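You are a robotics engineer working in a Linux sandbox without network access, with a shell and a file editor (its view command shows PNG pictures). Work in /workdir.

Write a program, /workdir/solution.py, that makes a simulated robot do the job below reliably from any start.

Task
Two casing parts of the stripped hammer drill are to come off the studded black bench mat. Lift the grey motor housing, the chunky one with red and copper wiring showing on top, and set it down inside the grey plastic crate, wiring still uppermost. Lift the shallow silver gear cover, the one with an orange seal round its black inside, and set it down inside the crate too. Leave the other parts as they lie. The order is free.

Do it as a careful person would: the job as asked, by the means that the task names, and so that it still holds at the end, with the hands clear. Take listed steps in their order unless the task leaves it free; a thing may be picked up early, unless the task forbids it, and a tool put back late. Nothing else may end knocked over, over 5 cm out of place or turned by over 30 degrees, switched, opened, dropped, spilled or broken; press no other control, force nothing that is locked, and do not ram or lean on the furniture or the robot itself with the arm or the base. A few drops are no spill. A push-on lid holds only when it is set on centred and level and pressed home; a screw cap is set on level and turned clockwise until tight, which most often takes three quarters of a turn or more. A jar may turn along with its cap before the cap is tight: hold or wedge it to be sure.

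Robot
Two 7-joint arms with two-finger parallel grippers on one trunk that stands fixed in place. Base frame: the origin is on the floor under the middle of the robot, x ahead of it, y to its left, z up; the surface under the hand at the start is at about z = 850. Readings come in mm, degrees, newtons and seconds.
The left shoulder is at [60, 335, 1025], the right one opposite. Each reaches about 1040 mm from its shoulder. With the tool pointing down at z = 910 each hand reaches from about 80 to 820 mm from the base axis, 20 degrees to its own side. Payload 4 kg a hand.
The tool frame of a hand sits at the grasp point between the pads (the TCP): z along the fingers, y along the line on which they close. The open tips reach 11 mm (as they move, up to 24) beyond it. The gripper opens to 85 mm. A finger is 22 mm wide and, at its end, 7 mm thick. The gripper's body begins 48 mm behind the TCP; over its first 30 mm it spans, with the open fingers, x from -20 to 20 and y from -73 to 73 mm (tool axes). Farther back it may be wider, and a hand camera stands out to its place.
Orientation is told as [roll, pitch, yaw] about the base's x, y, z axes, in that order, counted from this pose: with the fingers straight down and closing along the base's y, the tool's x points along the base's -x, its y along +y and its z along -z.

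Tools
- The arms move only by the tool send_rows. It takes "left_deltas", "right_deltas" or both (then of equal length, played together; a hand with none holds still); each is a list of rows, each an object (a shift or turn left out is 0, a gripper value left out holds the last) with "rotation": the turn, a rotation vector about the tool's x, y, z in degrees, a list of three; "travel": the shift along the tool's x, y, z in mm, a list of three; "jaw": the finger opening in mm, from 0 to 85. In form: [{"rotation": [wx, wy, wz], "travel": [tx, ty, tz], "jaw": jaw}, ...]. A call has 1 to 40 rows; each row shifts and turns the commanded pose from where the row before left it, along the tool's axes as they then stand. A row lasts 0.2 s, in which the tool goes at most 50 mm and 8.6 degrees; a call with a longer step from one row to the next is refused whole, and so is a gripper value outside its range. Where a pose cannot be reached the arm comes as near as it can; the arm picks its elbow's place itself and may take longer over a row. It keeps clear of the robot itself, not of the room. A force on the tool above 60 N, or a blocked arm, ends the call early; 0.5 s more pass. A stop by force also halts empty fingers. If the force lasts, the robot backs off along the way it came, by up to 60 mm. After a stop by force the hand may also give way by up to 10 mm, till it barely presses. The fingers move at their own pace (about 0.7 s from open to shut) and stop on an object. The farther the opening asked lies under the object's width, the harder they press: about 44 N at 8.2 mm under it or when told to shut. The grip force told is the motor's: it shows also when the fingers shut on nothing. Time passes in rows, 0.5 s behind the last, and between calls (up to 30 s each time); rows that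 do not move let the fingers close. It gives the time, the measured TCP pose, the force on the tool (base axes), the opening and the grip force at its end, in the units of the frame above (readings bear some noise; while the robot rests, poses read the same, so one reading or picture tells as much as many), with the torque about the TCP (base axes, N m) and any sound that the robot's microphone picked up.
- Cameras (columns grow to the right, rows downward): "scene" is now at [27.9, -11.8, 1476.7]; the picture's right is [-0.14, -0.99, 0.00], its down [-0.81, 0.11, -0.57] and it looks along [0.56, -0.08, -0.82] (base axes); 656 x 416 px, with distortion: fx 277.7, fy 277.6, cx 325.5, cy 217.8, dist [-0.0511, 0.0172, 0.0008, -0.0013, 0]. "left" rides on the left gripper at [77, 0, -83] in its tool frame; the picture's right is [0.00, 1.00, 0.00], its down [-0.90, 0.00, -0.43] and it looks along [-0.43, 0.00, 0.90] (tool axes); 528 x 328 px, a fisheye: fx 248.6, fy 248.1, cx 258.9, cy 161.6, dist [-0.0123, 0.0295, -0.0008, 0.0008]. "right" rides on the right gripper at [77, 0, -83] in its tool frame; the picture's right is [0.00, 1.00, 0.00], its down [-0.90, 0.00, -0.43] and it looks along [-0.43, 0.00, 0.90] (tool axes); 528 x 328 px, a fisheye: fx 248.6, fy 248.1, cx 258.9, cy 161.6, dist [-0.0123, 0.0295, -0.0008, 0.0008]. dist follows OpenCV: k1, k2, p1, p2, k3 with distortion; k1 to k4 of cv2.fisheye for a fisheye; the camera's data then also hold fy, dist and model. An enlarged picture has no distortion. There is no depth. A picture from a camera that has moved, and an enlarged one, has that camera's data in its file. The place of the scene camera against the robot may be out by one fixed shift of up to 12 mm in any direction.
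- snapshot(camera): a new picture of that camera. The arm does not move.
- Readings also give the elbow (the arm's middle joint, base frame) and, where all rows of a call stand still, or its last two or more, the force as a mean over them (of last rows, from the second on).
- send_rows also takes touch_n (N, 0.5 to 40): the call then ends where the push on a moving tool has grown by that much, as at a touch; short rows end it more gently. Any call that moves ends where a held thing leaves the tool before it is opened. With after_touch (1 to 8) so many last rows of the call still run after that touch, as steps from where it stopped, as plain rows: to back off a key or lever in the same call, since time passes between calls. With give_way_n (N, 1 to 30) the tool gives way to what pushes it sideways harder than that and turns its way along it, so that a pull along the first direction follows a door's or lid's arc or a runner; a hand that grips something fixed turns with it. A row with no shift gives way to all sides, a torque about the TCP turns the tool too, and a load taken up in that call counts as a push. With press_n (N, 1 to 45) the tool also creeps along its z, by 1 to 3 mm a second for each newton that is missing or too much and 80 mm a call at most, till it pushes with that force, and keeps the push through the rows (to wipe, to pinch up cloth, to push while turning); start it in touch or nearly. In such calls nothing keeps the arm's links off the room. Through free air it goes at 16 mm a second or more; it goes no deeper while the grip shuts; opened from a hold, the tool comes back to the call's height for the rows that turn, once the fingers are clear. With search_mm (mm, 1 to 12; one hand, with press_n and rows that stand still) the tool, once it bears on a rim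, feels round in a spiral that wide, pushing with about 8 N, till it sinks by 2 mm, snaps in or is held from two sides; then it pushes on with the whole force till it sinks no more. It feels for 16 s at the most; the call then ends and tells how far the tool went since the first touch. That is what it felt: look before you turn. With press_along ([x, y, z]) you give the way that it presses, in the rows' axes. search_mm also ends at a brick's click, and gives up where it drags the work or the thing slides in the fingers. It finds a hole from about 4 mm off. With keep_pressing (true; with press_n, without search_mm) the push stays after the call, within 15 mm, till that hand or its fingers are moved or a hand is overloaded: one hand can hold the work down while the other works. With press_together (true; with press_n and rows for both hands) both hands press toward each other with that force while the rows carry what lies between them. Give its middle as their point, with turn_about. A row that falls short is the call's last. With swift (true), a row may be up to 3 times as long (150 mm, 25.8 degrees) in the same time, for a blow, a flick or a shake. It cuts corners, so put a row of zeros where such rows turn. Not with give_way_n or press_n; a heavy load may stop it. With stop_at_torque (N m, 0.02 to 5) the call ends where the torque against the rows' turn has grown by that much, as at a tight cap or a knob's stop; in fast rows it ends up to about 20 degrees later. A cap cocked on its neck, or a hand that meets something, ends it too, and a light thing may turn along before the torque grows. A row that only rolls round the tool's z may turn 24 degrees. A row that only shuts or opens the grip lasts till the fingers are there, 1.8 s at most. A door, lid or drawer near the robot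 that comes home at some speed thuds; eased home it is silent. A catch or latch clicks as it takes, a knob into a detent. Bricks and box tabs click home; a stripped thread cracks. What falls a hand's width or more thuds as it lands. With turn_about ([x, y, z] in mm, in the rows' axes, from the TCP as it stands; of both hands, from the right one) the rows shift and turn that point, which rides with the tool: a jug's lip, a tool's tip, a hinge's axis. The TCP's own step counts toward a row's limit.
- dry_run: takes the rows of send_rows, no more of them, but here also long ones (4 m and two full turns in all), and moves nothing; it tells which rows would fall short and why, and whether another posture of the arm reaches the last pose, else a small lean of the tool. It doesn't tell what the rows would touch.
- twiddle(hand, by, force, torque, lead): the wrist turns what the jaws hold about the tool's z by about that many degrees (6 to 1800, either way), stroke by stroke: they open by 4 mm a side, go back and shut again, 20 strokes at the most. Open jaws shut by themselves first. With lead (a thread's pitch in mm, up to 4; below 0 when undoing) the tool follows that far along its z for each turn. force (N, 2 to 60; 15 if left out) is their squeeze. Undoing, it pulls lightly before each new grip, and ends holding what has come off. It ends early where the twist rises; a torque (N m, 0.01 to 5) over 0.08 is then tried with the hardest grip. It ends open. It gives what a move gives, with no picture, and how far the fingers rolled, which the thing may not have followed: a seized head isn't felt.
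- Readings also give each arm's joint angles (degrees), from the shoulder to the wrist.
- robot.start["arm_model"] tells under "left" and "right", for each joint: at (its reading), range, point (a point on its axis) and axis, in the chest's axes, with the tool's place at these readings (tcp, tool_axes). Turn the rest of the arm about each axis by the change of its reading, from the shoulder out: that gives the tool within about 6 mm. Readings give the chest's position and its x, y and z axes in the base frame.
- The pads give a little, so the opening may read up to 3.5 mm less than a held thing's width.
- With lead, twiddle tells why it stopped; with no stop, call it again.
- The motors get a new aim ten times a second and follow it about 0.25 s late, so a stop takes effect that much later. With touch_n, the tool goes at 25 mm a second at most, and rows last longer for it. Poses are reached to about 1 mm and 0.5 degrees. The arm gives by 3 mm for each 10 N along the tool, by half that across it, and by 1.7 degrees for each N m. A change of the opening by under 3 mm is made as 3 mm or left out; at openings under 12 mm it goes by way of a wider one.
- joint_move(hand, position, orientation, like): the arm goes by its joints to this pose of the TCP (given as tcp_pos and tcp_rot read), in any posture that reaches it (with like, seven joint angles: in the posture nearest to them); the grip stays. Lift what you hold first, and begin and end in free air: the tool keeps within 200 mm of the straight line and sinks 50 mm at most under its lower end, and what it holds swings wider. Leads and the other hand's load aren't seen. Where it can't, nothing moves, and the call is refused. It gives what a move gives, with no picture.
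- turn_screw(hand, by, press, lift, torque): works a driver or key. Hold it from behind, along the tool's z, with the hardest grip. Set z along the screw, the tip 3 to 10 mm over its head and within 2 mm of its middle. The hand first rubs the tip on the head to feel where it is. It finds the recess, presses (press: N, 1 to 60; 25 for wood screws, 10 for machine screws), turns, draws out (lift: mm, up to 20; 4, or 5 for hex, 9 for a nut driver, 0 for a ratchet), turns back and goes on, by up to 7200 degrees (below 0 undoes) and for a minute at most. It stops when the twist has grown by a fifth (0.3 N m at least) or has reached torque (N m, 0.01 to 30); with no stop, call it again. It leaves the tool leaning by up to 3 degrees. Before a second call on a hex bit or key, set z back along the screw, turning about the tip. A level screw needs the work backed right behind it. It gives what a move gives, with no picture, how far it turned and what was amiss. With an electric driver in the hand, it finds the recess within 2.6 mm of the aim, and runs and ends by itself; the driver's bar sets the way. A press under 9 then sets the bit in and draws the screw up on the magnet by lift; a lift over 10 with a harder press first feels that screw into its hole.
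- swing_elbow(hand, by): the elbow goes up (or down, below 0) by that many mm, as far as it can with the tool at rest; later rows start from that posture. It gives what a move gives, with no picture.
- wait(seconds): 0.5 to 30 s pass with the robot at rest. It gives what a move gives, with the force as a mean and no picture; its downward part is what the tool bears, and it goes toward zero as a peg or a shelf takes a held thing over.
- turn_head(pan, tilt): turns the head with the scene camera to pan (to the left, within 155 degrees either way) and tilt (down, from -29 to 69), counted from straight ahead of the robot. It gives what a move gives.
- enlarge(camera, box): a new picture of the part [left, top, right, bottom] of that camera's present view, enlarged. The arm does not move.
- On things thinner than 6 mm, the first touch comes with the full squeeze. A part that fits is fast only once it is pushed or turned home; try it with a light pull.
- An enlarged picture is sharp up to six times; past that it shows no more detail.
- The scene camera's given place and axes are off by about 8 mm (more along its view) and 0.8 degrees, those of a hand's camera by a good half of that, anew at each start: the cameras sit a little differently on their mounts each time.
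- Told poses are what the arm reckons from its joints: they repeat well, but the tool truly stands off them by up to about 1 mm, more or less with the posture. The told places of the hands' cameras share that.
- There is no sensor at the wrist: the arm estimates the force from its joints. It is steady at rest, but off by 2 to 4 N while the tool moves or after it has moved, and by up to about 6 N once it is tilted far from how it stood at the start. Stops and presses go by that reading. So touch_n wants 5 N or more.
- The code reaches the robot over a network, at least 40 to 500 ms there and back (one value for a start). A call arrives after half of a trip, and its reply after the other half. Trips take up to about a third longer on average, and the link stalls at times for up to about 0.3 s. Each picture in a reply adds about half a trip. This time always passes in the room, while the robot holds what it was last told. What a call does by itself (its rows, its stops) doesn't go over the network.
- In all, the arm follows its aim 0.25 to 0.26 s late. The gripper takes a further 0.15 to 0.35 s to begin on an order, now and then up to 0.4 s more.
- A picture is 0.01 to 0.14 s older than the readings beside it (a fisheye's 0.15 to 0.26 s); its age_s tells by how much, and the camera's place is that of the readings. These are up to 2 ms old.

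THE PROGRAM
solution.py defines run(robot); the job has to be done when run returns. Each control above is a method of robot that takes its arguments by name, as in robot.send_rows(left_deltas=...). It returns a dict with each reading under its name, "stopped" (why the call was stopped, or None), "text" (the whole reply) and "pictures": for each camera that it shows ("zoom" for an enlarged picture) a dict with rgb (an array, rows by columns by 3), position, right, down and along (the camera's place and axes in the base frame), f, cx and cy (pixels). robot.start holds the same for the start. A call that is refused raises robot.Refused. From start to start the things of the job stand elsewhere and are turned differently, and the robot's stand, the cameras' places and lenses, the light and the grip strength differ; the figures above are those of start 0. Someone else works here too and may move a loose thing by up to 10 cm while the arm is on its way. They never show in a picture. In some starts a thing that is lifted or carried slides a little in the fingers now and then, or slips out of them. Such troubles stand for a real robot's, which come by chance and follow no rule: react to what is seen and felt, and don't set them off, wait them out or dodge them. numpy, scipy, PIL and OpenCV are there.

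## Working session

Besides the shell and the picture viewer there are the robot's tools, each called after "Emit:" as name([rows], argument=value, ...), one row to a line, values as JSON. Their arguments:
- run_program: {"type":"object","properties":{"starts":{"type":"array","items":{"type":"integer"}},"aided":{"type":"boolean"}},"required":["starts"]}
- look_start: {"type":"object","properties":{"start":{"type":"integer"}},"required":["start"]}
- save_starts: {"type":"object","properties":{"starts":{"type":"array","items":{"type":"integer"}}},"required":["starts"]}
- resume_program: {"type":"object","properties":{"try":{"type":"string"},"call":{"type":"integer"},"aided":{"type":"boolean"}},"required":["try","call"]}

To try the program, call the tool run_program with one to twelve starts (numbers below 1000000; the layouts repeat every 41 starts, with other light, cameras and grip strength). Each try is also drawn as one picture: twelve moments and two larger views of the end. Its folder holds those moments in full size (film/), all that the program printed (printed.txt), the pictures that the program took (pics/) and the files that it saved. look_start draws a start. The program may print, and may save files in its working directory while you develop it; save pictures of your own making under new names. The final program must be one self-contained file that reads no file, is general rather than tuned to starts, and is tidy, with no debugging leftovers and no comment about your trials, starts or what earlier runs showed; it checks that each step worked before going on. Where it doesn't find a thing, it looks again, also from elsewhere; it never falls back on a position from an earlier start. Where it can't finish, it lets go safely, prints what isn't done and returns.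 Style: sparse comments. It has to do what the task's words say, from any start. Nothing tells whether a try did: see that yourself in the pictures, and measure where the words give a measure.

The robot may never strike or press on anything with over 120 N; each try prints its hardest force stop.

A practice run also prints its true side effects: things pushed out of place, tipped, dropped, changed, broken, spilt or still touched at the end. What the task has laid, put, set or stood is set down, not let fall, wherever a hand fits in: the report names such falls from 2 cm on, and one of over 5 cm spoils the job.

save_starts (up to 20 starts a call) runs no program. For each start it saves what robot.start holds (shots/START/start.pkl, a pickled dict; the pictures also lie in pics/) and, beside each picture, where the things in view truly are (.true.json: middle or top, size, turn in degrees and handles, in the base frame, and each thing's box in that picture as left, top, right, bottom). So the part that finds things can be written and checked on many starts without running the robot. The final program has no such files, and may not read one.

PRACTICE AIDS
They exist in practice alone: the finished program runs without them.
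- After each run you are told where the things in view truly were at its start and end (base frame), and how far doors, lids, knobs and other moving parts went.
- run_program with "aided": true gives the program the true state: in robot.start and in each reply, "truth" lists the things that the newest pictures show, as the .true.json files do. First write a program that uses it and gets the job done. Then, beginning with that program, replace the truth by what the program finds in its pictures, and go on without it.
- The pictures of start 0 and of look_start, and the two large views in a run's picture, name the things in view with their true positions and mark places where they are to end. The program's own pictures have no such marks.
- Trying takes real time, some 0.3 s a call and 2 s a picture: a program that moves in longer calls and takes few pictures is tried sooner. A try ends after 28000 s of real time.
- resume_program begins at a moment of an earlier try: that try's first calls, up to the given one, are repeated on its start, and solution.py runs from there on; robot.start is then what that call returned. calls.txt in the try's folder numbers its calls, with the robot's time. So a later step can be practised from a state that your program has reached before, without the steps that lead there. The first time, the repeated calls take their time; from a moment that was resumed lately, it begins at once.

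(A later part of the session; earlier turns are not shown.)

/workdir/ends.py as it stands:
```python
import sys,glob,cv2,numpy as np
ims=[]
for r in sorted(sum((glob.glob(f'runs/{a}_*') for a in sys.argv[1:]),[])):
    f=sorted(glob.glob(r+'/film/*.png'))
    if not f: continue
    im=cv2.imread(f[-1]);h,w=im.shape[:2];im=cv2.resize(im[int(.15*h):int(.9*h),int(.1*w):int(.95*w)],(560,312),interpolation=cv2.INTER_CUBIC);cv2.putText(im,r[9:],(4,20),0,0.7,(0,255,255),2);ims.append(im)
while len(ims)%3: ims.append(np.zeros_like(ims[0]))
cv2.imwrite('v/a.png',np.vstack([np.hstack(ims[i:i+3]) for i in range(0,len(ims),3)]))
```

Emit:
run_program(starts=[205,247,291,334,380,424,472,516,558,610,665])

```text
start 205: the program ran to its end; ended at 467 s after 220 calls; force stops 0; side effects: none; picture: runs/053_start205/film.png
truly, at the start (base frame, mm): motor housing middle [822.0, 186.0, 894.0], turned -90.0 degrees; parts crate top [390.0, -330.0, 862.0], turned -90.0 degrees; gear cover middle [849.0, -136.0, 865.0], turned -120.0 degrees; finished-work crate middle [390.0, -330.0, 935.0], turned -90.0 degrees; hammer cord middle [580.0, 426.0, 862.0]; press ram middle [690.0, -620.0, 1042.0], slid to 0.0 (shut 0.0, open 32.0); face gear middle [405.0, -660.0, 857.0], turned -90.0 degrees; hammer plug middle [537.0, 265.0, 866.0], turned -60.0 degrees; small digital scale tare button middle [389.0, 635.0, 759.0], slid to -0.0 (shut 0.0, open 2.0); cord clamp middle [654.0, 380.0, 853.0], turned -90.0 degrees; ball bearing started in its seat middle [525.0, -700.0, 872.0], slid to 0.0 (shut 0.0, open 6.0); motor end shield middle [525.0, -700.0, 860.0], turned -90.0 degrees
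truly, at the end (base frame, mm): motor housing middle [415.0, -250.0, 906.0], turned -101.0 degrees; parts crate top [390.0, -330.0, 862.0], turned -90.0 degrees; gear cover middle [364.0, -420.0, 877.0], turned 179.0 degrees; scorched armature middle [320.0, -850.0, 871.0], turned -90.0 degrees; new armature middle [395.0, -850.0, 871.0], turned -90.0 degrees; grease brush middle [245.0, -870.0, 858.0], turned -90.0 degrees; face gear middle [405.0, -660.0, 857.0], turned -90.0 degrees; ball bearing started in its seat middle [525.0, -700.0, 872.0], slid to 0.0 (shut 0.0, open 6.0); motor end shield middle [525.0, -700.0, 860.0], turned -90.0 degrees; fuse test key middle [521.0, -906.0, 880.0], slid to -0.0 (shut 0.0, open 2.0)
truly, parts that move: press ram slides from 0 (shut) to 32 (open) mm: 0 at the start, 0 to 0 on the way, 0 at the end; small digital scale tare button slides from 0 (shut) to 2 (open) mm: -0 at the start, -0 to -0 on the way, -0 at the end; ball bearing started in its seat slides from 0 (shut) to 6 (open) mm: 0 at the start, 0 to 0 on the way, 0 at the end; fuse test key slides from 0 (shut) to 2 (open) mm: -0 at the start, -0 to -0 on the way, -0 at the end; crank gear in the case turns from 0 (shut) to 360 (open) degrees: -0 at the start, -0 to -0 on the way, -0 at the end; hammer armature turns from 0 (shut) to 360 (open) degrees: -0 at the start, -0 to -0 on the way, -0 at the end; bit case lid turns from 0 (shut) to 170 (open) degrees: -0 at the start, -0 to -0 on the way, -0 at the end; press lever turns from 0 (shut) to 140 (open) degrees: -0 at the start, -0 to -0 on the way, -0 at the end
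gear cover: stopped in row 2 (right hand): the held thing left the tool; the commanded pose is now the measured one
motor housing: the motor housing has slid in the fingers
The gear cover and the motor housing stand in the crate.

start 247: the program ran to its end; ended at 320 s after 151 calls; force stops 0; side effects: none; picture: runs/053_start247/film.png
truly, at the start (base frame, mm): motor housing middle [872.0, 186.0, 894.0], turned -90.0 degrees; parts crate top [440.0, -330.0, 862.0], turned -90.0 degrees; gear cover middle [924.0, -123.0, 865.0], turned 95.0 degrees; finished-work crate middle [440.0, -330.0, 935.0], turned -90.0 degrees; hammer cord middle [630.0, 426.0, 862.0]; small digital scale tare button middle [439.0, 635.0, 759.0], slid to -0.0 (shut 0.0, open 2.0); small digital scale middle [525.0, 690.0, 749.0], turned -90.0 degrees; cord clamp middle [704.0, 380.0, 853.0], turned -90.0 degrees; hammer plug middle [587.0, 265.0, 866.0], turned -60.0 degrees; oval bearing flange middle [789.0, 359.0, 856.0], turned -90.0 degrees; wired suppressor middle [815.0, 395.0, 857.0], turned -90.0 degrees; glued pad of job cards middle [480.0, 870.0, 744.0], turned -90.0 degrees
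truly, at the end (base frame, mm): motor housing middle [431.0, -251.0, 906.0], turned -110.0 degrees; parts crate top [440.0, -330.0, 862.0], turned -90.0 degrees; gear cover middle [468.0, -422.0, 877.0], turned 10.0 degrees; scorched armature middle [370.0, -850.0, 871.0], turned -90.0 degrees; grease brush middle [295.0, -870.0, 858.0], turned -90.0 degrees; new armature middle [445.0, -850.0, 871.0], turned -90.0 degrees; face gear middle [455.0, -660.0, 857.0], turned -90.0 degrees
truly, parts that move: small digital scale tare button slides from 0 (shut) to 2 (open) mm: -0 at the start, -0 to -0 on the way, -0 at the end; crank gear in the case turns from 0 (shut) to 360 (open) degrees: -0 at the start, -0 to -0 on the way, -0 at the end; hammer armature turns from 0 (shut) to 360 (open) degrees: -0 at the start, -0 to -0 on the way, -0 at the end; bit case lid turns from 0 (shut) to 170 (open) degrees: -0 at the start, -0 to -0 on the way, -0 at the end; press ram slides from 0 (shut) to 32 (open) mm: 0 at the start, 0 to 0 on the way, 0 at the end; press lever turns from 0 (shut) to 140 (open) degrees: -0 at the start, -0 to -0 on the way, -0 at the end; ball bearing started in its seat slides from 0 (shut) to 6 (open) mm: 0 at the start, 0 to 0 on the way, 0 at the end; sander switch slides from 0 (shut) to 7 (open) mm: 0 at the start, 0 to 0 on the way, 0 at the end
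The gear cover and the motor housing stand in the crate.

start 291: the simulator could not run this start; take another

start 334: the program ran to its end; ended at 344 s after 171 calls; force stops 0; side effects: none; picture: runs/053_start334/film.png
truly, at the start (base frame, mm): motor housing middle [822.0, 186.0, 894.0], turned -90.0 degrees; parts crate top [390.0, -330.0, 862.0], turned -90.0 degrees; gear cover middle [885.0, -127.0, 865.0], turned 30.0 degrees; finished-work crate middle [390.0, -330.0, 935.0], turned -90.0 degrees; hammer cord middle [580.0, 426.0, 862.0]; small digital scale tare button middle [389.0, 635.0, 759.0], slid to -0.0 (shut 0.0, open 2.0); small digital scale middle [475.0, 690.0, 749.0], turned -90.0 degrees; press ram middle [690.0, -620.0, 1042.0], slid to 0.0 (shut 0.0, open 32.0); cord clamp middle [654.0, 380.0, 853.0], turned -90.0 degrees; 22 mm case screw middle [708.0, 385.0, 854.0], turned -22.0 degrees; hammer plug middle [537.0, 265.0, 866.0], turned -60.0 degrees; face gear middle [405.0, -660.0, 857.0], turned -90.0 degrees; 24 mm case screw middle [708.0, 368.0, 854.0], turned -143.0 degrees; 22 mm case screw middle [719.0, 352.0, 854.0], turned 163.0 degrees; ball bearing started in its seat middle [525.0, -700.0, 872.0], slid to 0.0 (shut 0.0, open 6.0); wired suppressor middle [765.0, 395.0, 857.0], turned -90.0 degrees
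truly, at the end (base frame, mm): motor housing middle [407.0, -248.0, 906.0], turned -101.0 degrees; parts crate top [390.0, -330.0, 862.0], turned -90.0 degrees; gear cover middle [417.0, -423.0, 877.0], turned -9.0 degrees; scorched armature middle [320.0, -850.0, 871.0], turned -90.0 degrees; new armature middle [395.0, -850.0, 871.0], turned -90.0 degrees; grease brush middle [245.0, -870.0, 858.0], turned -90.0 degrees; face gear middle [405.0, -660.0, 857.0], turned -90.0 degrees; ball bearing started in its seat middle [525.0, -700.0, 872.0], slid to 0.0 (shut 0.0, open 6.0); motor end shield middle [525.0, -700.0, 860.0], turned -90.0 degrees; fuse test key middle [521.0, -906.0, 880.0], slid to -0.0 (shut 0.0, open 2.0)
truly, parts that move: small digital scale tare button slides from 0 (shut) to 2 (open) mm: -0 at the start, -0 to -0 on the way, -0 at the end; press ram slides from 0 (shut) to 32 (open) mm: 0 at the start, 0 to 0 on the way, 0 at the end; ball bearing started in its seat slides from 0 (shut) to 6 (open) mm: 0 at the start, 0 to 0 on the way, 0 at the end; fuse test key slides from 0 (shut) to 2 (open) mm: -0 at the start, -0 to -0 on the way, -0 at the end; crank gear in the case turns from 0 (shut) to 360 (open) degrees: -0 at the start, -0 to -0 on the way, -0 at the end; hammer armature turns from 0 (shut) to 360 (open) degrees: -0 at the start, -0 to -0 on the way, -0 at the end; bit case lid turns from 0 (shut) to 170 (open) degrees: -0 at the start, -0 to -0 on the way, -0 at the end; press lever turns from 0 (shut) to 140 (open) degrees: -0 at the start, -0 to -0 on the way, -0 at the end
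The gear cover and the motor housing stand in the crate.

start 380: the program ran to its end; ended at 368 s after 173 calls; force stops 0; side effects: none; picture: runs/053_start380/film.png
truly, at the start (base frame, mm): motor housing middle [822.0, 186.0, 894.0], turned -90.0 degrees; parts crate top [344.0, -362.0, 862.0], turned -176.0 degrees; gear cover middle [884.0, -133.0, 865.0], turned 71.0 degrees; finished-work crate middle [344.0, -362.0, 935.0], turned -176.0 degrees; crank gear in the case middle [564.0, 106.0, 917.0], turned to -0.0 degrees (shut 0.0, open 360.0); hammer gear case middle [620.0, 6.0, 894.0], turned -67.0 degrees; hammer armature middle [646.0, 159.0, 893.0], turned to -0.0 degrees (shut 0.0, open 360.0); press ram middle [690.0, -620.0, 1042.0], slid to 0.0 (shut 0.0, open 32.0); face gear middle [405.0, -660.0, 857.0], turned -90.0 degrees; hammer plug middle [537.0, 265.0, 866.0], turned -60.0 degrees; flange screw middle [742.0, 44.0, 856.0], turned 94.0 degrees; ball bearing started in its seat middle [525.0, -700.0, 872.0], slid to 0.0 (shut 0.0, open 6.0); motor end shield middle [525.0, -700.0, 860.0], turned -90.0 degrees; flange screw middle [767.0, 13.0, 856.0], turned 178.0 degrees
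truly, at the end (base frame, mm): motor housing middle [283.0, -344.0, 906.0], turned 154.0 degrees; gear cover middle [435.0, -359.0, 877.0], turned 84.0 degrees; scorched armature middle [320.0, -850.0, 871.0], turned -90.0 degrees; new armature middle [395.0, -850.0, 871.0], turned -90.0 degrees; grease brush middle [245.0, -870.0, 858.0], turned -90.0 degrees; face gear middle [405.0, -660.0, 857.0], turned -90.0 degrees; ball bearing started in its seat middle [525.0, -700.0, 872.0], slid to 0.0 (shut 0.0, open 6.0); motor end shield middle [525.0, -700.0, 860.0], turned -90.0 degrees; fuse test key middle [521.0, -906.0, 880.0], slid to -0.0 (shut 0.0, open 2.0)
truly, parts that move: crank gear in the case turns from 0 (shut) to 360 (open) degrees: -0 at the start, -0 to -0 on the way, -0 at the end; hammer armature turns from 0 (shut) to 360 (open) degrees: -0 at the start, -0 to -0 on the way, -0 at the end; press ram slides from 0 (shut) to 32 (open) mm: 0 at the start, 0 to 0 on the way, 0 at the end; ball bearing started in its seat slides from 0 (shut) to 6 (open) mm: 0 at the start, 0 to 0 on the way, 0 at the end; fuse test key slides from 0 (shut) to 2 (open) mm: -0 at the start, -0 to -0 on the way, -0 at the end; bit case lid turns from 0 (shut) to 170 (open) degrees: -0 at the start, -0 to -0 on the way, -0 at the end; press lever turns from 0 (shut) to 140 (open) degrees: -0 at the start, -0 to -0 on the way, -0 at the end; hammer trigger slides from 0 (shut) to 5 (open) mm: -0 at the start, -0 to -0 on the way, -0 at the end
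The gear cover and the motor housing stand in the crate.

start 424: the program ran to its end; ended at 368 s after 151 calls; force stops 0; side effects: none; picture: runs/053_start424/film.png
truly, at the start (base frame, mm): motor housing middle [822.0, 136.0, 894.0], turned -90.0 degrees; parts crate top [390.0, -380.0, 862.0], turned -90.0 degrees; gear cover middle [839.0, -176.0, 865.0], turned 105.0 degrees; crank gear in the case middle [564.0, 56.0, 917.0], turned to -0.0 degrees (shut 0.0, open 360.0); hammer gear case middle [620.0, -44.0, 894.0], turned -67.0 degrees; finished-work crate middle [390.0, -380.0, 935.0], turned -90.0 degrees; hammer armature middle [646.0, 109.0, 893.0], turned to -0.0 degrees (shut 0.0, open 360.0); hammer plug middle [537.0, 216.0, 866.0], turned -60.0 degrees; flange screw middle [742.0, -6.0, 856.0], turned 94.0 degrees; flange screw middle [767.0, -37.0, 856.0], turned 178.0 degrees; flange screw middle [791.0, 36.0, 856.0], turned -150.0 degrees; long hex bolt middle [718.0, 234.0, 856.0], turned -116.0 degrees; press ram middle [690.0, -670.0, 1042.0], slid to 0.0 (shut 0.0, open 32.0); ribbed clamp block middle [759.0, 227.0, 858.0], turned -90.0 degrees; cord clamp middle [654.0, 331.0, 853.0], turned -90.0 degrees; face gear middle [405.0, -710.0, 857.0], turned -90.0 degrees
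truly, at the end (base frame, mm): motor housing middle [388.0, -302.0, 906.0], turned -80.0 degrees; gear cover middle [408.0, -468.0, 877.0], turned 10.0 degrees; scorched armature middle [320.0, -900.0, 871.0], turned -90.0 degrees; face gear middle [405.0, -710.0, 857.0], turned -90.0 degrees; new armature middle [395.0, -900.0, 871.0], turned -90.0 degrees; grease brush middle [245.0, -920.0, 858.0], turned -90.0 degrees; ball bearing started in its seat middle [525.0, -750.0, 872.0], slid to 0.0 (shut 0.0, open 6.0); motor end shield middle [525.0, -750.0, 860.0], turned -90.0 degrees; press ram middle [690.0, -670.0, 1042.0], slid to 0.0 (shut 0.0, open 32.0)
truly, parts that move: crank gear in the case turns from 0 (shut) to 360 (open) degrees: -0 at the start, -0 to -0 on the way, -0 at the end; hammer armature turns from 0 (shut) to 360 (open) degrees: -0 at the start, -0 to -0 on the way, -0 at the end; press ram slides from 0 (shut) to 32 (open) mm: 0 at the start, 0 to 0 on the way, 0 at the end; ball bearing started in its seat slides from 0 (shut) to 6 (open) mm: 0 at the start, 0 to 0 on the way, 0 at the end; bit case lid turns from 0 (shut) to 170 (open) degrees: -0 at the start, -0 to -0 on the way, -0 at the end; press lever turns from 0 (shut) to 140 (open) degrees: -0 at the start, -0 to -0 on the way, -0 at the end; sander switch slides from 0 (shut) to 7 (open) mm: 0 at the start, 0 to 0 on the way, 0 at the end; hammer trigger slides from 0 (shut) to 5 (open) mm: -0 at the start, -0 to -0 on the way, -0 at the end
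The gear cover and the motor housing stand in the crate.

start 472: the program ran to its end; ended at 310 s after 145 calls; force stops 0; side effects: none; picture: runs/053_start472/film.png
truly, at the start (base frame, mm): motor housing middle [772.0, 186.0, 894.0], turned -90.0 degrees; parts crate top [340.0, -330.0, 862.0], turned -90.0 degrees; gear cover middle [843.0, -140.0, 865.0], turned 177.0 degrees; hammer cord middle [530.0, 426.0, 862.0]; finished-work crate middle [340.0, -330.0, 935.0], turned -90.0 degrees; cord clamp middle [604.0, 380.0, 853.0], turned -90.0 degrees; small digital scale middle [425.0, 690.0, 749.0], turned -90.0 degrees; small digital scale tare button middle [339.0, 635.0, 759.0], slid to -0.0 (shut 0.0, open 2.0); 27 mm case screw middle [652.0, 345.0, 854.0], turned 81.0 degrees; wired suppressor middle [715.0, 395.0, 857.0], turned -90.0 degrees; oval bearing flange middle [689.0, 359.0, 856.0], turned -90.0 degrees; hammer plug middle [487.0, 265.0, 866.0], turned -60.0 degrees; hammer rear handle middle [778.0, 484.0, 879.0], turned -90.0 degrees; hammer trigger middle [793.0, 443.0, 883.0], slid to -0.0 (shut 0.0, open 5.0); rubber grommet middle [744.0, 364.0, 857.0], turned -62.0 degrees; long hex bolt middle [668.0, 283.0, 856.0], turned -116.0 degrees
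truly, at the end (base frame, mm): motor housing middle [326.0, -257.0, 906.0], turned -180.0 degrees; parts crate top [340.0, -330.0, 862.0], turned -90.0 degrees; gear cover middle [348.0, -416.0, 877.0], turned 11.0 degrees; scorched armature middle [270.0, -850.0, 871.0], turned -90.0 degrees; new armature middle [345.0, -850.0, 871.0], turned -90.0 degrees; face gear middle [355.0, -660.0, 857.0], turned -90.0 degrees; grease brush middle [195.0, -870.0, 858.0], turned -90.0 degrees; ball bearing started in its seat middle [475.0, -700.0, 872.0], slid to 0.0 (shut 0.0, open 6.0); motor end shield middle [475.0, -700.0, 860.0], turned -90.0 degrees; fuse test key middle [471.0, -906.0, 880.0], slid to -0.0 (shut 0.0, open 2.0); press ram middle [640.0, -620.0, 1042.0], slid to 0.0 (shut 0.0, open 32.0); press lever middle [707.0, -670.0, 1176.0], turned to -0.0 degrees (shut 0.0, open 140.0)
truly, parts that move: small digital scale tare button slides from 0 (shut) to 2 (open) mm: -0 at the start, -0 to -0 on the way, -0 at the end; hammer trigger slides from 0 (shut) to 5 (open) mm: -0 at the start, -0 to -0 on the way, -0 at the end; crank gear in the case turns from 0 (shut) to 360 (open) degrees: -0 at the start, -0 to -0 on the way, -0 at the end; ball bearing started in its seat slides from 0 (shut) to 6 (open) mm: 0 at the start, 0 to 0 on the way, 0 at the end; fuse test key slides from 0 (shut) to 2 (open) mm: -0 at the start, -0 to -0 on the way, -0 at the end; press ram slides from 0 (shut) to 32 (open) mm: 0 at the start, 0 to 0 on the way, 0 at the end; press lever turns from 0 (shut) to 140 (open) degrees: -0 at the start, -0 to -0 on the way, -0 at the end; hammer armature turns from 0 (shut) to 360 (open) degrees: -0 at the start, -0 to -0 on the way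, -0 at the end
The gear cover and the motor housing stand in the crate.

start 516: the program ran to its end; ended at 709 s after 335 calls; force stops 0; side effects: none; picture: runs/053_start516/film.png
truly, at the start (base frame, mm): motor housing middle [872.0, 186.0, 894.0], turned -90.0 degrees; parts crate top [513.0, -391.0, 862.0], turned 15.0 degrees; gear cover middle [954.0, -136.0, 865.0], turned -97.0 degrees; crank gear in the case middle [614.0, 106.0, 917.0], turned to -0.0 degrees (shut 0.0, open 360.0); hammer gear case middle [670.0, 6.0, 894.0], turned -67.0 degrees; hammer armature middle [696.0, 159.0, 893.0], turned to -0.0 degrees (shut 0.0, open 360.0); finished-work crate middle [513.0, -391.0, 935.0], turned 15.0 degrees; hammer plug middle [587.0, 265.0, 866.0], turned -60.0 degrees; flange screw middle [792.0, 44.0, 856.0], turned 94.0 degrees; flange screw middle [817.0, 13.0, 856.0], turned 178.0 degrees; flange screw middle [841.0, 86.0, 856.0], turned -150.0 degrees; long hex bolt middle [768.0, 283.0, 856.0], turned -116.0 degrees; ribbed clamp block middle [809.0, 277.0, 858.0], turned -90.0 degrees; cord clamp middle [704.0, 380.0, 853.0], turned -90.0 degrees
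truly, at the end (base frame, mm): motor housing middle [417.0, -437.0, 906.0], turned -179.0 degrees; parts crate top [513.0, -391.0, 862.0], turned 15.0 degrees; gear cover middle [609.0, -396.0, 877.0], turned -65.0 degrees; scorched armature middle [370.0, -850.0, 871.0], turned -90.0 degrees; grease brush middle [295.0, -870.0, 858.0], turned -90.0 degrees; new armature middle [445.0, -850.0, 871.0], turned -90.0 degrees; face gear middle [455.0, -660.0, 857.0], turned -90.0 degrees
truly, parts that move: crank gear in the case turns from 0 (shut) to 360 (open) degrees: -0 at the start, -0 to -0 on the way, -0 at the end; hammer armature turns from 0 (shut) to 360 (open) degrees: -0 at the start, -0 to -0 on the way, -0 at the end; bit case lid turns from 0 (shut) to 170 (open) degrees: -0 at the start, -0 to -0 on the way, -0 at the end; press ram slides from 0 (shut) to 32 (open) mm: 0 at the start, 0 to 0 on the way, 0 at the end; press lever turns from 0 (shut) to 140 (open) degrees: -0 at the start, -0 to -0 on the way, -0 at the end; ball bearing started in its seat slides from 0 (shut) to 6 (open) mm: 0 at the start, 0 to 0 on the way, 0 at the end; sander switch slides from 0 (shut) to 7 (open) mm: 0 at the start, 0 to 0 on the way, 0 at the end
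gear cover: the arm fell short
stopped in row 1 (right hand): the held thing left the tool; the commanded pose is now the measured one
gear cover: stopped in row 2 (right hand): the held thing left the tool; the commanded pose is now the measured one
gear cover: the fingers did not seat on the gear cover
gear cover: the fingers did not seat on the gear cover
gear cover: the gear cover has slid in the fingers
gear cover: the gear cover has slid in the fingers
gear cover: the gear cover has slid in the fingers
motor housing: the motor housing has slid in the fingers
stopped in row 9 (left hand): the held thing left the tool; the commanded pose is now the measured one
motor housing: stopped in row 4 (right hand): the held thing left the tool; the commanded pose is now the measured one
The gear cover and the motor housing stand in the crate.

start 558: the program ran to its end; ended at 375 s after 164 calls; force stops 0; side effects: none; picture: runs/053_start558/film.png
truly, at the start (base frame, mm): motor housing middle [772.0, 236.0, 894.0], turned -90.0 degrees; parts crate top [340.0, -280.0, 862.0], turned -90.0 degrees; gear cover middle [812.0, -98.0, 865.0], turned -140.0 degrees; crank gear in the case middle [514.0, 156.0, 917.0], turned to -0.0 degrees (shut 0.0, open 360.0); hammer gear case middle [570.0, 56.0, 894.0], turned -67.0 degrees; finished-work crate middle [340.0, -280.0, 935.0], turned -90.0 degrees; hammer armature middle [596.0, 209.0, 893.0], turned to -0.0 degrees (shut 0.0, open 360.0); flange screw middle [642.0, 48.0, 856.0], turned 115.0 degrees; flange screw middle [692.0, 94.0, 856.0], turned 94.0 degrees; flange screw middle [717.0, 63.0, 856.0], turned 178.0 degrees; flange screw middle [741.0, 136.0, 856.0], turned -150.0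 degrees; hammer plug middle [487.0, 315.0, 866.0], turned -60.0 degrees; 160 mm driver bit middle [835.0, 102.0, 853.0], turned 87.0 degrees; long hex bolt middle [668.0, 333.0, 856.0], turned -116.0 degrees; motor cover middle [825.0, 87.0, 873.0], turned -90.0 degrees; ribbed clamp block middle [709.0, 327.0, 858.0], turned -90.0 degrees
truly, at the end (base frame, mm): motor housing middle [362.0, -201.0, 906.0], turned -111.0 degrees; parts crate top [340.0, -280.0, 862.0], turned -90.0 degrees; gear cover middle [317.0, -370.0, 877.0], turned -171.0 degrees; scorched armature middle [270.0, -800.0, 871.0], turned -90.0 degrees; new armature middle [345.0, -800.0, 871.0], turned -90.0 degrees; grease brush middle [195.0, -820.0, 858.0], turned -90.0 degrees; face gear middle [355.0, -610.0, 857.0], turned -90.0 degrees; fuse test key middle [471.0, -856.0, 880.0], slid to -0.0 (shut 0.0, open 2.0); ball bearing started in its seat middle [475.0, -650.0, 872.0], slid to 0.0 (shut 0.0, open 6.0); motor end shield middle [475.0, -650.0, 860.0], turned -90.0 degrees; press ram middle [640.0, -570.0, 1042.0], slid to 0.0 (shut 0.0, open 32.0); cartridge fuse middle [460.0, -939.0, 855.0], turned -90.0 degrees; press lever middle [707.0, -620.0, 1176.0], turned to -0.0 degrees (shut 0.0, open 140.0)
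truly, parts that move: crank gear in the case turns from 0 (shut) to 360 (open) degrees: -0 at the start, -0 to -0 on the way, -0 at the end; hammer armature turns from 0 (shut) to 360 (open) degrees: -0 at the start, -0 to -0 on the way, -0 at the end; press ram slides from 0 (shut) to 32 (open) mm: 0 at the start, 0 to 0 on the way, 0 at the end; fuse test key slides from 0 (shut) to 2 (open) mm: -0 at the start, -0 to -0 on the way, -0 at the end; ball bearing started in its seat slides from 0 (shut) to 6 (open) mm: 0 at the start, 0 to 0 on the way, 0 at the end; press lever turns from 0 (shut) to 140 (open) degrees: -0 at the start, -0 to -0 on the way, -0 at the end; bit case lid turns from 0 (shut) to 170 (open) degrees: -0 at the start, -0 to -0 on the way, -0 at the end; sander switch slides from 0 (shut) to 7 (open) mm: 0 at the start, 0 to 0 on the way, 0 at the end
motor housing: the motor housing has slid in the fingers
The gear cover and the motor housing stand in the crate.

start 610: the program ran to its end; ended at 533 s after 231 calls; force stops 0; side effects: none; picture: runs/053_start610/film.png
truly, at the start (base frame, mm): motor housing middle [872.0, 186.0, 894.0], turned -90.0 degrees; parts crate top [406.0, -349.0, 862.0], turned 2.0 degrees; gear cover middle [930.0, -117.0, 865.0], turned -175.0 degrees; finished-work crate middle [406.0, -349.0, 935.0], turned 2.0 degrees; hammer cord middle [630.0, 426.0, 862.0]; small digital scale tare button middle [439.0, 635.0, 759.0], slid to -0.0 (shut 0.0, open 2.0); small digital scale middle [525.0, 690.0, 749.0], turned -90.0 degrees; cord clamp middle [704.0, 381.0, 853.0], turned -90.0 degrees; hammer plug middle [587.0, 266.0, 866.0], turned -60.0 degrees; face gear middle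 [455.0, -660.0, 857.0], turned -90.0 degrees; oval bearing flange middle [789.0, 359.0, 856.0], turned -90.0 degrees; wired suppressor middle [815.0, 395.0, 857.0], turned -90.0 degrees
truly, at the end (base frame, mm): motor housing middle [343.0, -328.0, 906.0], turned -140.0 degrees; gear cover middle [503.0, -372.0, 877.0], turned 52.0 degrees; scorched armature middle [370.0, -850.0, 871.0], turned -90.0 degrees; grease brush middle [295.0, -870.0, 858.0], turned -90.0 degrees; new armature middle [445.0, -850.0, 871.0], turned -90.0 degrees; face gear middle [455.0, -660.0, 857.0], turned -90.0 degrees
truly, parts that move: small digital scale tare button slides from 0 (shut) to 2 (open) mm: -0 at the start, -0 to -0 on the way, -0 at the end; crank gear in the case turns from 0 (shut) to 360 (open) degrees: -0 at the start, -0 to -0 on the way, -0 at the end; hammer armature turns from 0 (shut) to 360 (open) degrees: -0 at the start, -0 to -0 on the way, -0 at the end; bit case lid turns from 0 (shut) to 170 (open) degrees: -0 at the start, -0 to -0 on the way, -0 at the end; press ram slides from 0 (shut) to 32 (open) mm: 0 at the start, 0 to 0 on the way, 0 at the end; ball bearing started in its seat slides from 0 (shut) to 6 (open) mm: 0 at the start, 0 to 0 on the way, 0 at the end; press lever turns from 0 (shut) to 140 (open) degrees: -0 at the start, -0 to -0 on the way, -0 at the end; sander switch slides from 0 (shut) to 7 (open) mm: 0 at the start, 0 to 0 on the way, 0 at the end
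gear cover: stopped in row 11 (right hand): the held thing left the tool; the commanded pose is now the measured one
motor housing: stopped in row 4 (left hand): the held thing left the tool; the commanded pose is now the measured one
The gear cover and the motor housing stand in the crate.

start 665: the program ran to its end; ended at 696 s after 326 calls; force stops 0; side effects: clamp screw tipped; bearing flange was pushed out of place; case screw was pushed out of place; case screw was pushed out of place; picture: runs/053_start665/film.png
truly, at the start (base frame, mm): motor housing middle [872.0, 186.0, 894.0], turned -90.0 degrees; parts crate top [459.0, -384.0, 862.0], turned 12.0 degrees; gear cover middle [914.0, -141.0, 865.0], turned -165.0 degrees; finished-work crate middle [459.0, -384.0, 935.0], turned 12.0 degrees; hammer cord middle [630.0, 426.0, 862.0]; small digital scale tare button middle [439.0, 635.0, 759.0], slid to -0.0 (shut 0.0, open 2.0); hammer plug middle [587.0, 265.0, 866.0], turned -60.0 degrees
truly, at the end (base frame, mm): motor housing middle [390.0, -379.0, 906.0], turned -8.0 degrees; parts crate top [459.0, -384.0, 862.0], turned 12.0 degrees; gear cover middle [558.0, -397.0, 877.0], turned -79.0 degrees; scorched armature middle [370.0, -850.0, 871.0], turned -90.0 degrees; grease brush middle [295.0, -870.0, 858.0], turned -90.0 degrees; new armature middle [445.0, -850.0, 871.0], turned -90.0 degrees; face gear middle [455.0, -660.0, 857.0], turned -90.0 degrees
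truly, parts that move: small digital scale tare button slides from 0 (shut) to 2 (open) mm: -0 at the start, -0 to -0 on the way, -0 at the end; crank gear in the case turns from 0 (shut) to 360 (open) degrees: -0 at the start, -0 to -0 on the way, -0 at the end; hammer armature turns from 0 (shut) to 360 (open) degrees: -0 at the start, -0 to -0 on the way, -0 at the end; bit case lid turns from 0 (shut) to 170 (open) degrees: -0 at the start, -0 to -0 on the way, -0 at the end; press ram slides from 0 (shut) to 32 (open) mm: 0 at the start, 0 to 0 on the way, 0 at the end; press lever turns from 0 (shut) to 140 (open) degrees: -0 at the start, -0 to -0 on the way, -0 at the end; ball bearing started in its seat slides from 0 (shut) to 6 (open) mm: 0 at the start, 0 to 0 on the way, 0 at the end; sander switch slides from 0 (shut) to 7 (open) mm: 0 at the start, 0 to 0 on the way, 0 at the end
gear cover: the gear cover slipped out of the fingers
gear cover: the gear cover slipped out of the fingers
gear cover: stopped in row 4 (right hand): the held thing left the tool; the commanded pose is now the measured one
gear cover: stopped in row 5 (right hand): the held thing left the tool; the commanded pose is now the measured one
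motor housing: the motor housing has slid in the fingers
stopped in row 4 (left hand): the held thing left the tool; the commanded pose is now the measured one
motor housing: stopped in row 10 (left hand): the held thing left the tool; the commanded pose is now the measured one
motor housing: the motor housing has slid in the fingers
The gear cover and the motor housing stand in the crate.
```

```bash
cd /workdir && md5sum solution.py && python ends.py 053 && ls runs/053_start665 && cat runs/053_start665/printed.txt | head -60 && ls runs/053_start665/pics | head -100
```

```text
bbdff964dd1c866602f58bc6e9604e95  solution.py
calls.txt
film
film.png
pics
printed.txt
solution.py
gear cover: the gear cover slipped out of the fingers
gear cover: the gear cover slipped out of the fingers
gear cover: stopped in row 4 (right hand): the held thing left the tool; the commanded pose is now the measured one
gear cover: stopped in row 5 (right hand): the held thing left the tool; the commanded pose is now the measured one
motor housing: the motor housing has slid in the fingers
stopped in row 4 (left hand): the held thing left the tool; the commanded pose is now the measured one
motor housing: stopped in row 10 (left hand): the held thing left the tool; the commanded pose is now the measured one
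motor housing: the motor housing has slid in the fingers
The gear cover and the motor housing stand in the crate.
000_left.json
000_left.png
000_right.json
000_right.png
000_scene.json
000_scene.png
008_scene.json
008_scene.png
013_left.json
013_left.png
015_left.json
015_left.png
017_left.json
017_left.png
021_left.json
021_left.png
023_left.json
023_left.png
025_left.json
025_left.png
029_left.json
029_left.png
031_left.json
031_left.png
033_left.json
033_left.png
034_left.json
034_left.png
043_right.json
043_right.png
045_right.json
045_right.png
047_right.json
047_right.png
051_right.json
051_right.png
053_right.json
053_right.png
055_right.json
055_right.png
059_right.json
059_right.png
061_right.json
061_right.png
063_right.json
063_right.png
064_right.json
064_right.png
068_right.json
068_right.png
073_right.json
073_right.png
076_right.json
076_right.png
078_right.json
078_right.png
079_right.json
079_right.png
082_right.json
082_right.png
090_right.json
090_right.png
094_right.json
094_right.png
096_right.json
096_right.png
104_right.json
104_right.png
109_right.json
109_right.png
111_right.json
111_right.png
117_right.json
117_right.png
121_right.json
121_right.png
123_right.json
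123_right.png
129_right.json
129_right.png
135_right.json
135_right.png
138_right.json
138_right.png
140_right.json
140_right.png
144_right.json
144_right.png
146_right.json
146_right.png
151_right.json
151_right.png
155_right.json
155_right.png
157_right.json
157_right.png
158_scene.json
158_scene.png
160_right.json
160_right.png
```

View /workdir/v/a.png

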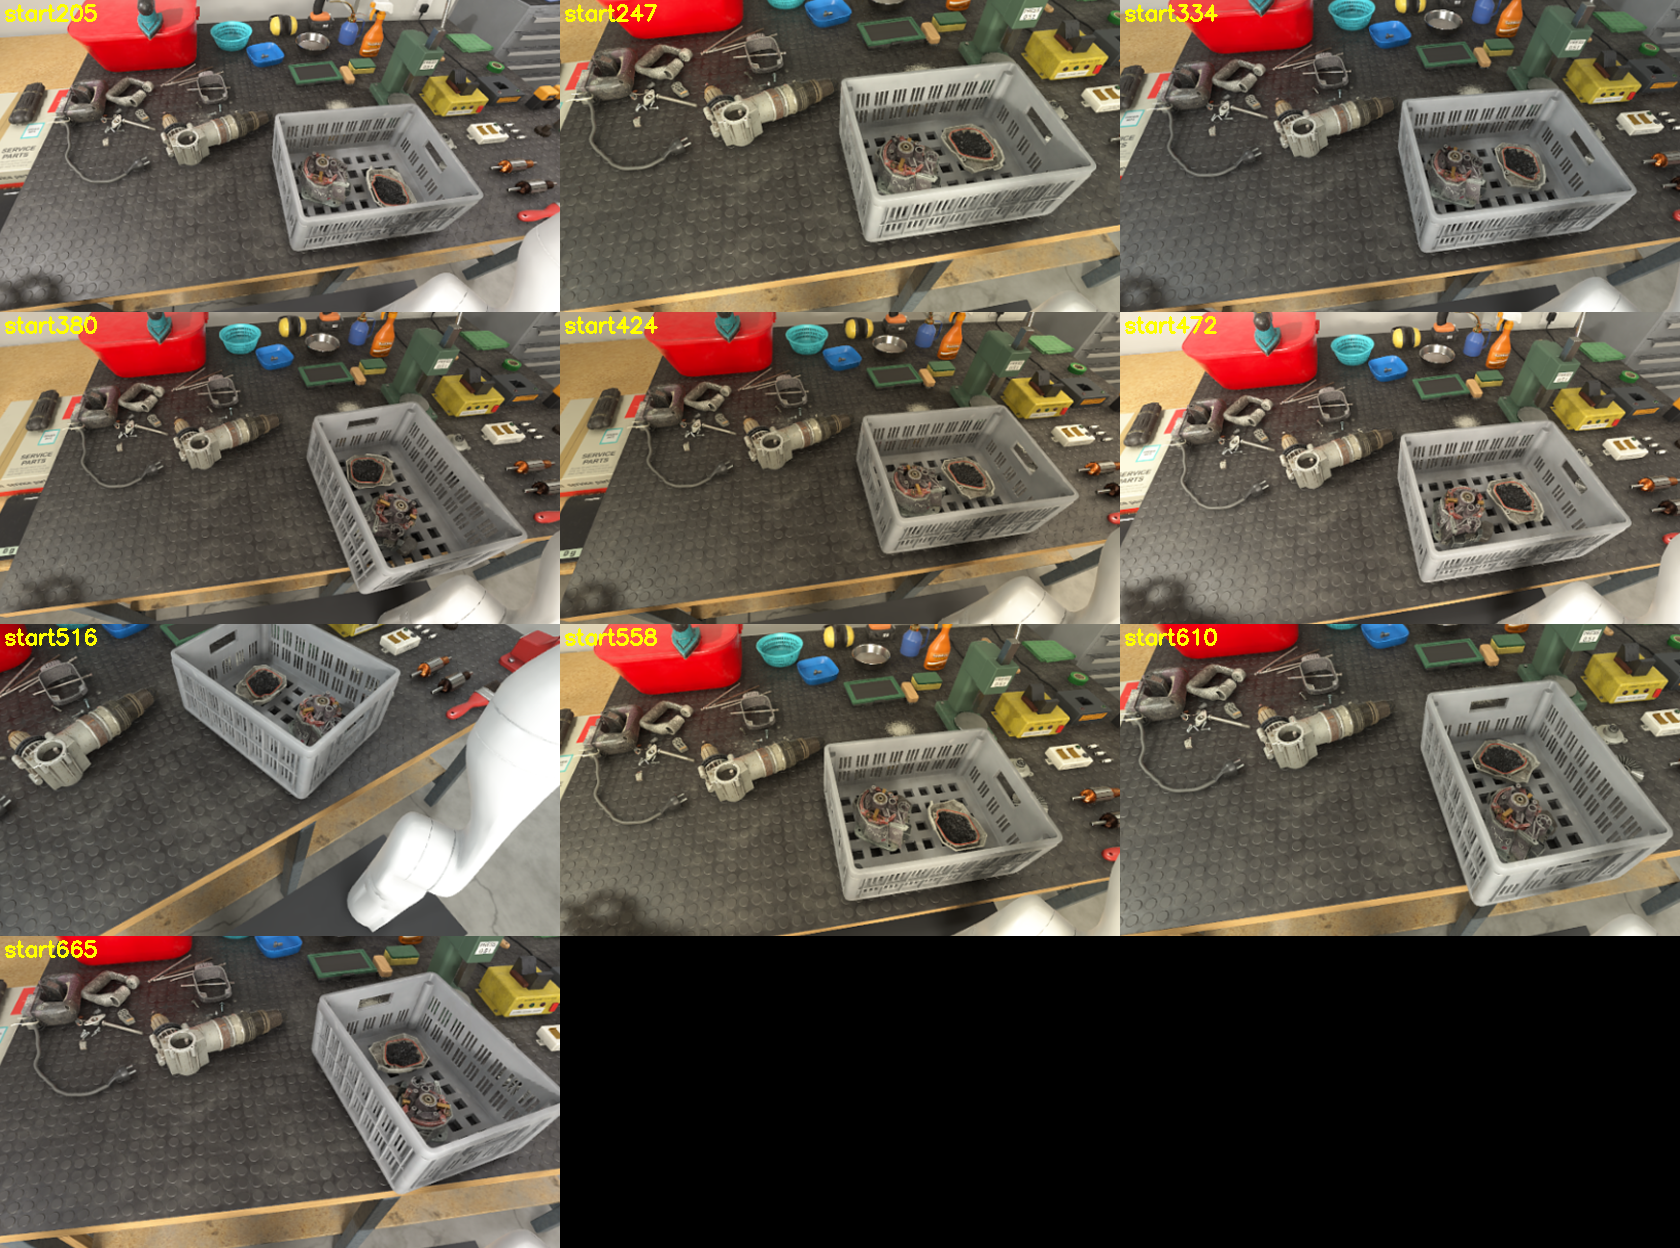

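View /workdir/runs/053_start665/film.png

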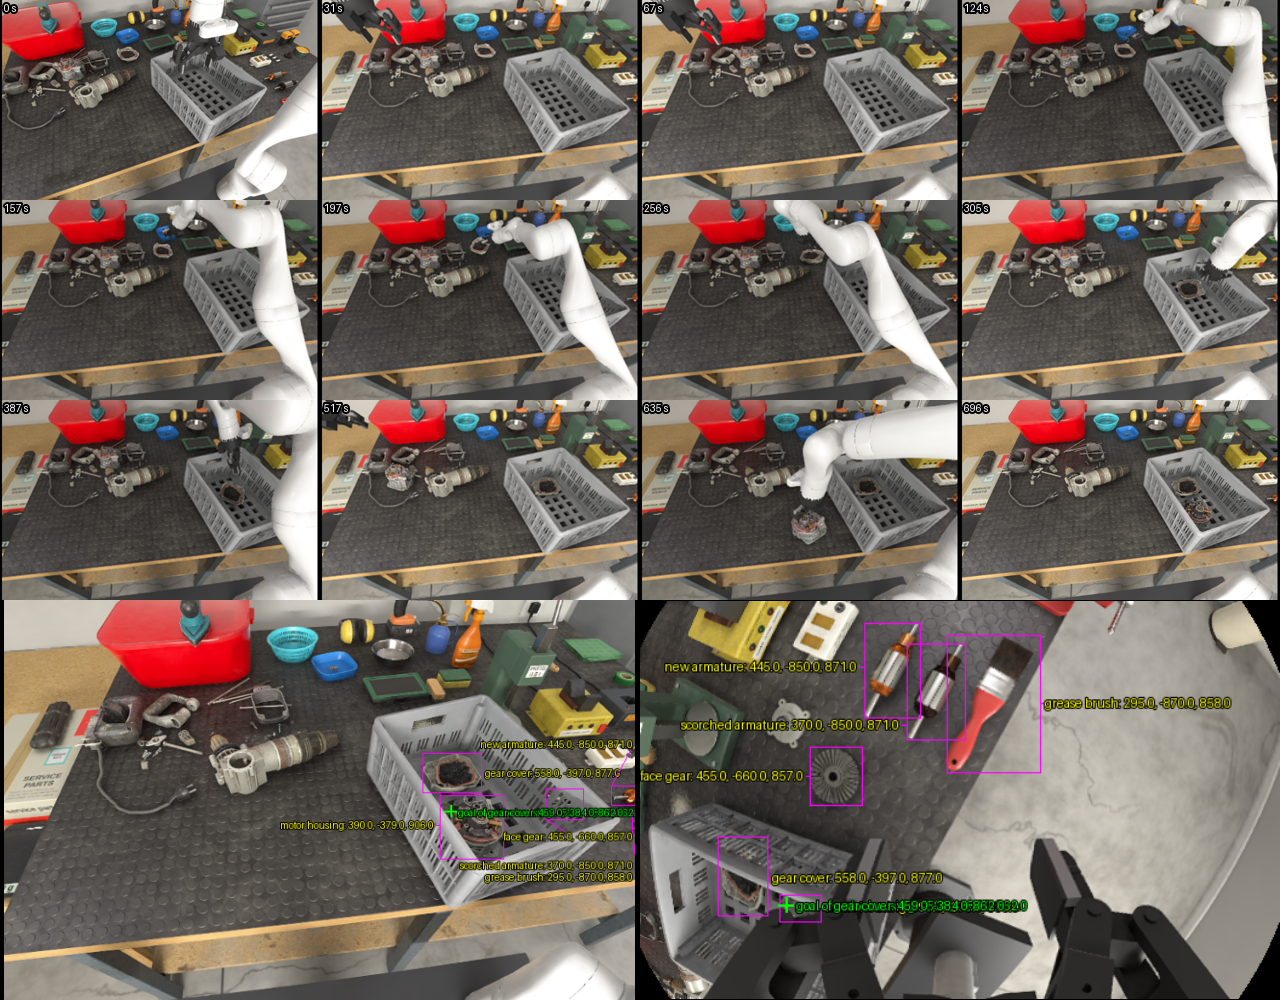

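```bash
cd /workdir && ls runs/053_start665/pics | grep png | tr '\n' ' '; echo; wc -l runs/053_start665/calls.txt; cut -c1-200 runs/053_start665/calls.txt | sed -n 150,420p
```

```text
000_left.png 000_right.png 000_scene.png 008_scene.png 013_left.png 015_left.png 017_left.png 021_left.png 023_left.png 025_left.png 029_left.png 031_left.png 033_left.png 034_left.png 043_right.png 045_right.png 047_right.png 051_right.png 053_right.png 055_right.png 059_right.png 061_right.png 063_right.png 064_right.png 068_right.png 073_right.png 076_right.png 078_right.png 079_right.png 082_right.png 090_right.png 094_right.png 096_right.png 104_right.png 109_right.png 111_right.png 117_right.png 121_right.png 123_right.png 129_right.png 135_right.png 138_right.png 140_right.png 144_right.png 146_right.png 151_right.png 155_right.png 157_right.png 158_scene.png 160_right.png 161_scene.png 166_right.png 170_right.png 172_right.png 177_right.png 182_right.png 185_right.png 187_right.png 193_right.png 197_right.png 201_right.png 203_right.png 210_right.png 214_right.png 216_right.png 223_right.png 227_right.png 229_right.png 234_right.png 237_right.png 238_scene.png 240_right.png 241_scene.png 246_right.png 254_left.png 256_left.png 258_left.png 259_left.png 261_left.png 267_left.png 270_left.png 272_left.png 274_left.png 277_left.png 285_left.png 287_left.png 292_left.png 295_left.png 298_left.png 300_left.png 304_left.png 311_right.png 313_right.png 318_right.png 321_right.png 323_right.png 324_scene.png 326_right.png 328_right.png 331_right.png 334_right.png 337_right.png 340_right.png 345_right.png 348_right.png 350_right.png 351_scene.png 353_right.png 354_scene.png 359_right.png 360_scene.png 362_right.png 
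326 runs/053_start665/calls.txt
150 316.3 s snapshot
151 320.9 s send_rows
152 322.3 s send_rows
153 324.6 s send_rows
154 324.7 s snapshot
155 331.2 s joint_move
156 332.1 s send_rows
157 332.2 s snapshot
158 335.1 s send_rows
159 335.2 s snapshot
160 336.6 s send_rows
161 340.2 s send_rows
162 341.0 s send_rows
163 342.2 s send_rows
164 342.4 s snapshot
165 346.1 s send_rows
166 347.6 s send_rows
167 348.8 s send_rows
168 348.9 s snapshot
169 364.3 s joint_move
170 365.7 s send_rows
171 365.8 s snapshot
172 368.7 s send_rows
173 368.8 s snapshot
174 370.3 s send_rows
175 373.5 s send_rows
176 374.3 s send_rows
177 375.8 s send_rows
178 378.1 s send_rows
179 380.6 s send_rows
180 380.8 s snapshot
181 387.2 s joint_move
182 388.1 s send_rows
183 388.2 s snapshot
184 391.2 s send_rows
185 391.3 s snapshot
186 393.0 s send_rows
187 396.5 s send_rows
188 397.4 s send_rows
189 398.9 s send_rows
190 399.9 s send_rows
191 402.3 s send_rows
192 402.4 s snapshot
193 408.3 s joint_move
194 409.5 s send_rows
195 409.7 s snapshot
196 412.5 s send_rows
197 412.6 s snapshot
198 414.1 s send_rows
199 417.6 s send_rows
200 418.5 s send_rows
201 419.9 s send_rows
202 420.1 s snapshot
203 424.0 s send_rows
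204 425.6 s send_rows
205 425.8 s snapshot
206 427.1 s snapshot
207 431.1 s send_rows
208 431.3 s snapshot
209 432.9 s snapshot
210 435.8 s send_rows
211 439.6 s send_rows
212 440.8 s send_rows
213 443.2 s send_rows
214 443.4 s snapshot
215 447.5 s joint_move
216 451.7 s joint_move
217 455.9 s joint_move
218 461.0 s joint_move
219 462.4 s send_rows
220 464.3 s send_rows
221 464.4 s snapshot
222 468.0 s send_rows
223 468.1 s snapshot
224 471.5 s send_rows
225 471.6 s snapshot
226 472.4 s snapshot
227 475.4 s send_rows
228 475.6 s snapshot
229 476.8 s send_rows
230 480.2 s send_rows
231 481.2 s send_rows
232 483.0 s send_rows
233 483.1 s snapshot
234 487.2 s send_rows
235 489.3 s send_rows
236 489.4 s snapshot
237 492.5 s send_rows
238 492.6 s snapshot
239 496.8 s send_rows
240 496.9 s snapshot
241 499.3 s send_rows
242 501.7 s send_rows
243 501.8 s snapshot
244 516.8 s joint_move
245 518.4 s joint_move
246 520.0 s joint_move
247 521.8 s joint_move
248 523.5 s joint_move
249 524.3 s send_rows
250 524.5 s snapshot
251 527.4 s send_rows
252 527.5 s snapshot
253 528.9 s send_rows
254 532.5 s send_rows
255 533.4 s send_rows
256 535.3 s send_rows
257 535.4 s snapshot
258 539.9 s send_rows
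259 541.1 s send_rows
260 541.3 s snapshot
261 544.6 s send_rows
262 544.8 s snapshot
263 548.2 s send_rows
264 548.3 s snapshot
265 551.8 s send_rows
266 553.6 s send_rows
267 554.8 s send_rows
268 555.0 s snapshot
269 568.2 s joint_move
270 572.4 s joint_move
271 576.5 s joint_move
272 581.0 s joint_move
273 582.5 s send_rows
274 582.6 s snapshot
275 585.3 s send_rows
276 585.5 s snapshot
277 586.9 s send_rows
278 590.4 s send_rows
279 591.3 s send_rows
280 593.0 s send_rows
281 593.1 s snapshot
282 596.6 s send_rows
283 597.4 s send_rows
284 597.6 s snapshot
285 601.6 s send_rows
286 601.7 s snapshot
287 602.9 s snapshot
288 609.9 s send_rows
289 610.0 s snapshot
290 616.1 s send_rows
291 616.2 s snapshot
292 618.1 s send_rows
293 621.5 s send_rows
294 621.6 s snapshot
295 624.3 s send_rows
296 625.7 s send_rows
297 625.8 s snapshot
298 630.9 s joint_move
299 631.8 s send_rows
300 631.9 s snapshot
301 634.8 s send_rows
302 634.9 s snapshot
303 636.6 s send_rows
304 639.9 s send_rows
305 640.8 s send_rows
306 642.5 s send_rows
307 642.7 s snapshot
308 646.2 s send_rows
309 647.0 s send_rows
310 647.2 s snapshot
311 651.1 s send_rows
312 651.3 s snapshot
313 652.4 s snapshot
314 659.7 s send_rows
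315 659.9 s snapshot
316 661.0 s snapshot
317 668.3 s send_rows
318 672.1 s send_rows
319 673.3 s send_rows
320 675.5 s send_rows
321 675.7 s snapshot
322 676.4 s snapshot
323 687.4 s joint_move
324 687.5 s snapshot
325 690.8 s joint_move
326 695.8 s joint_move
```

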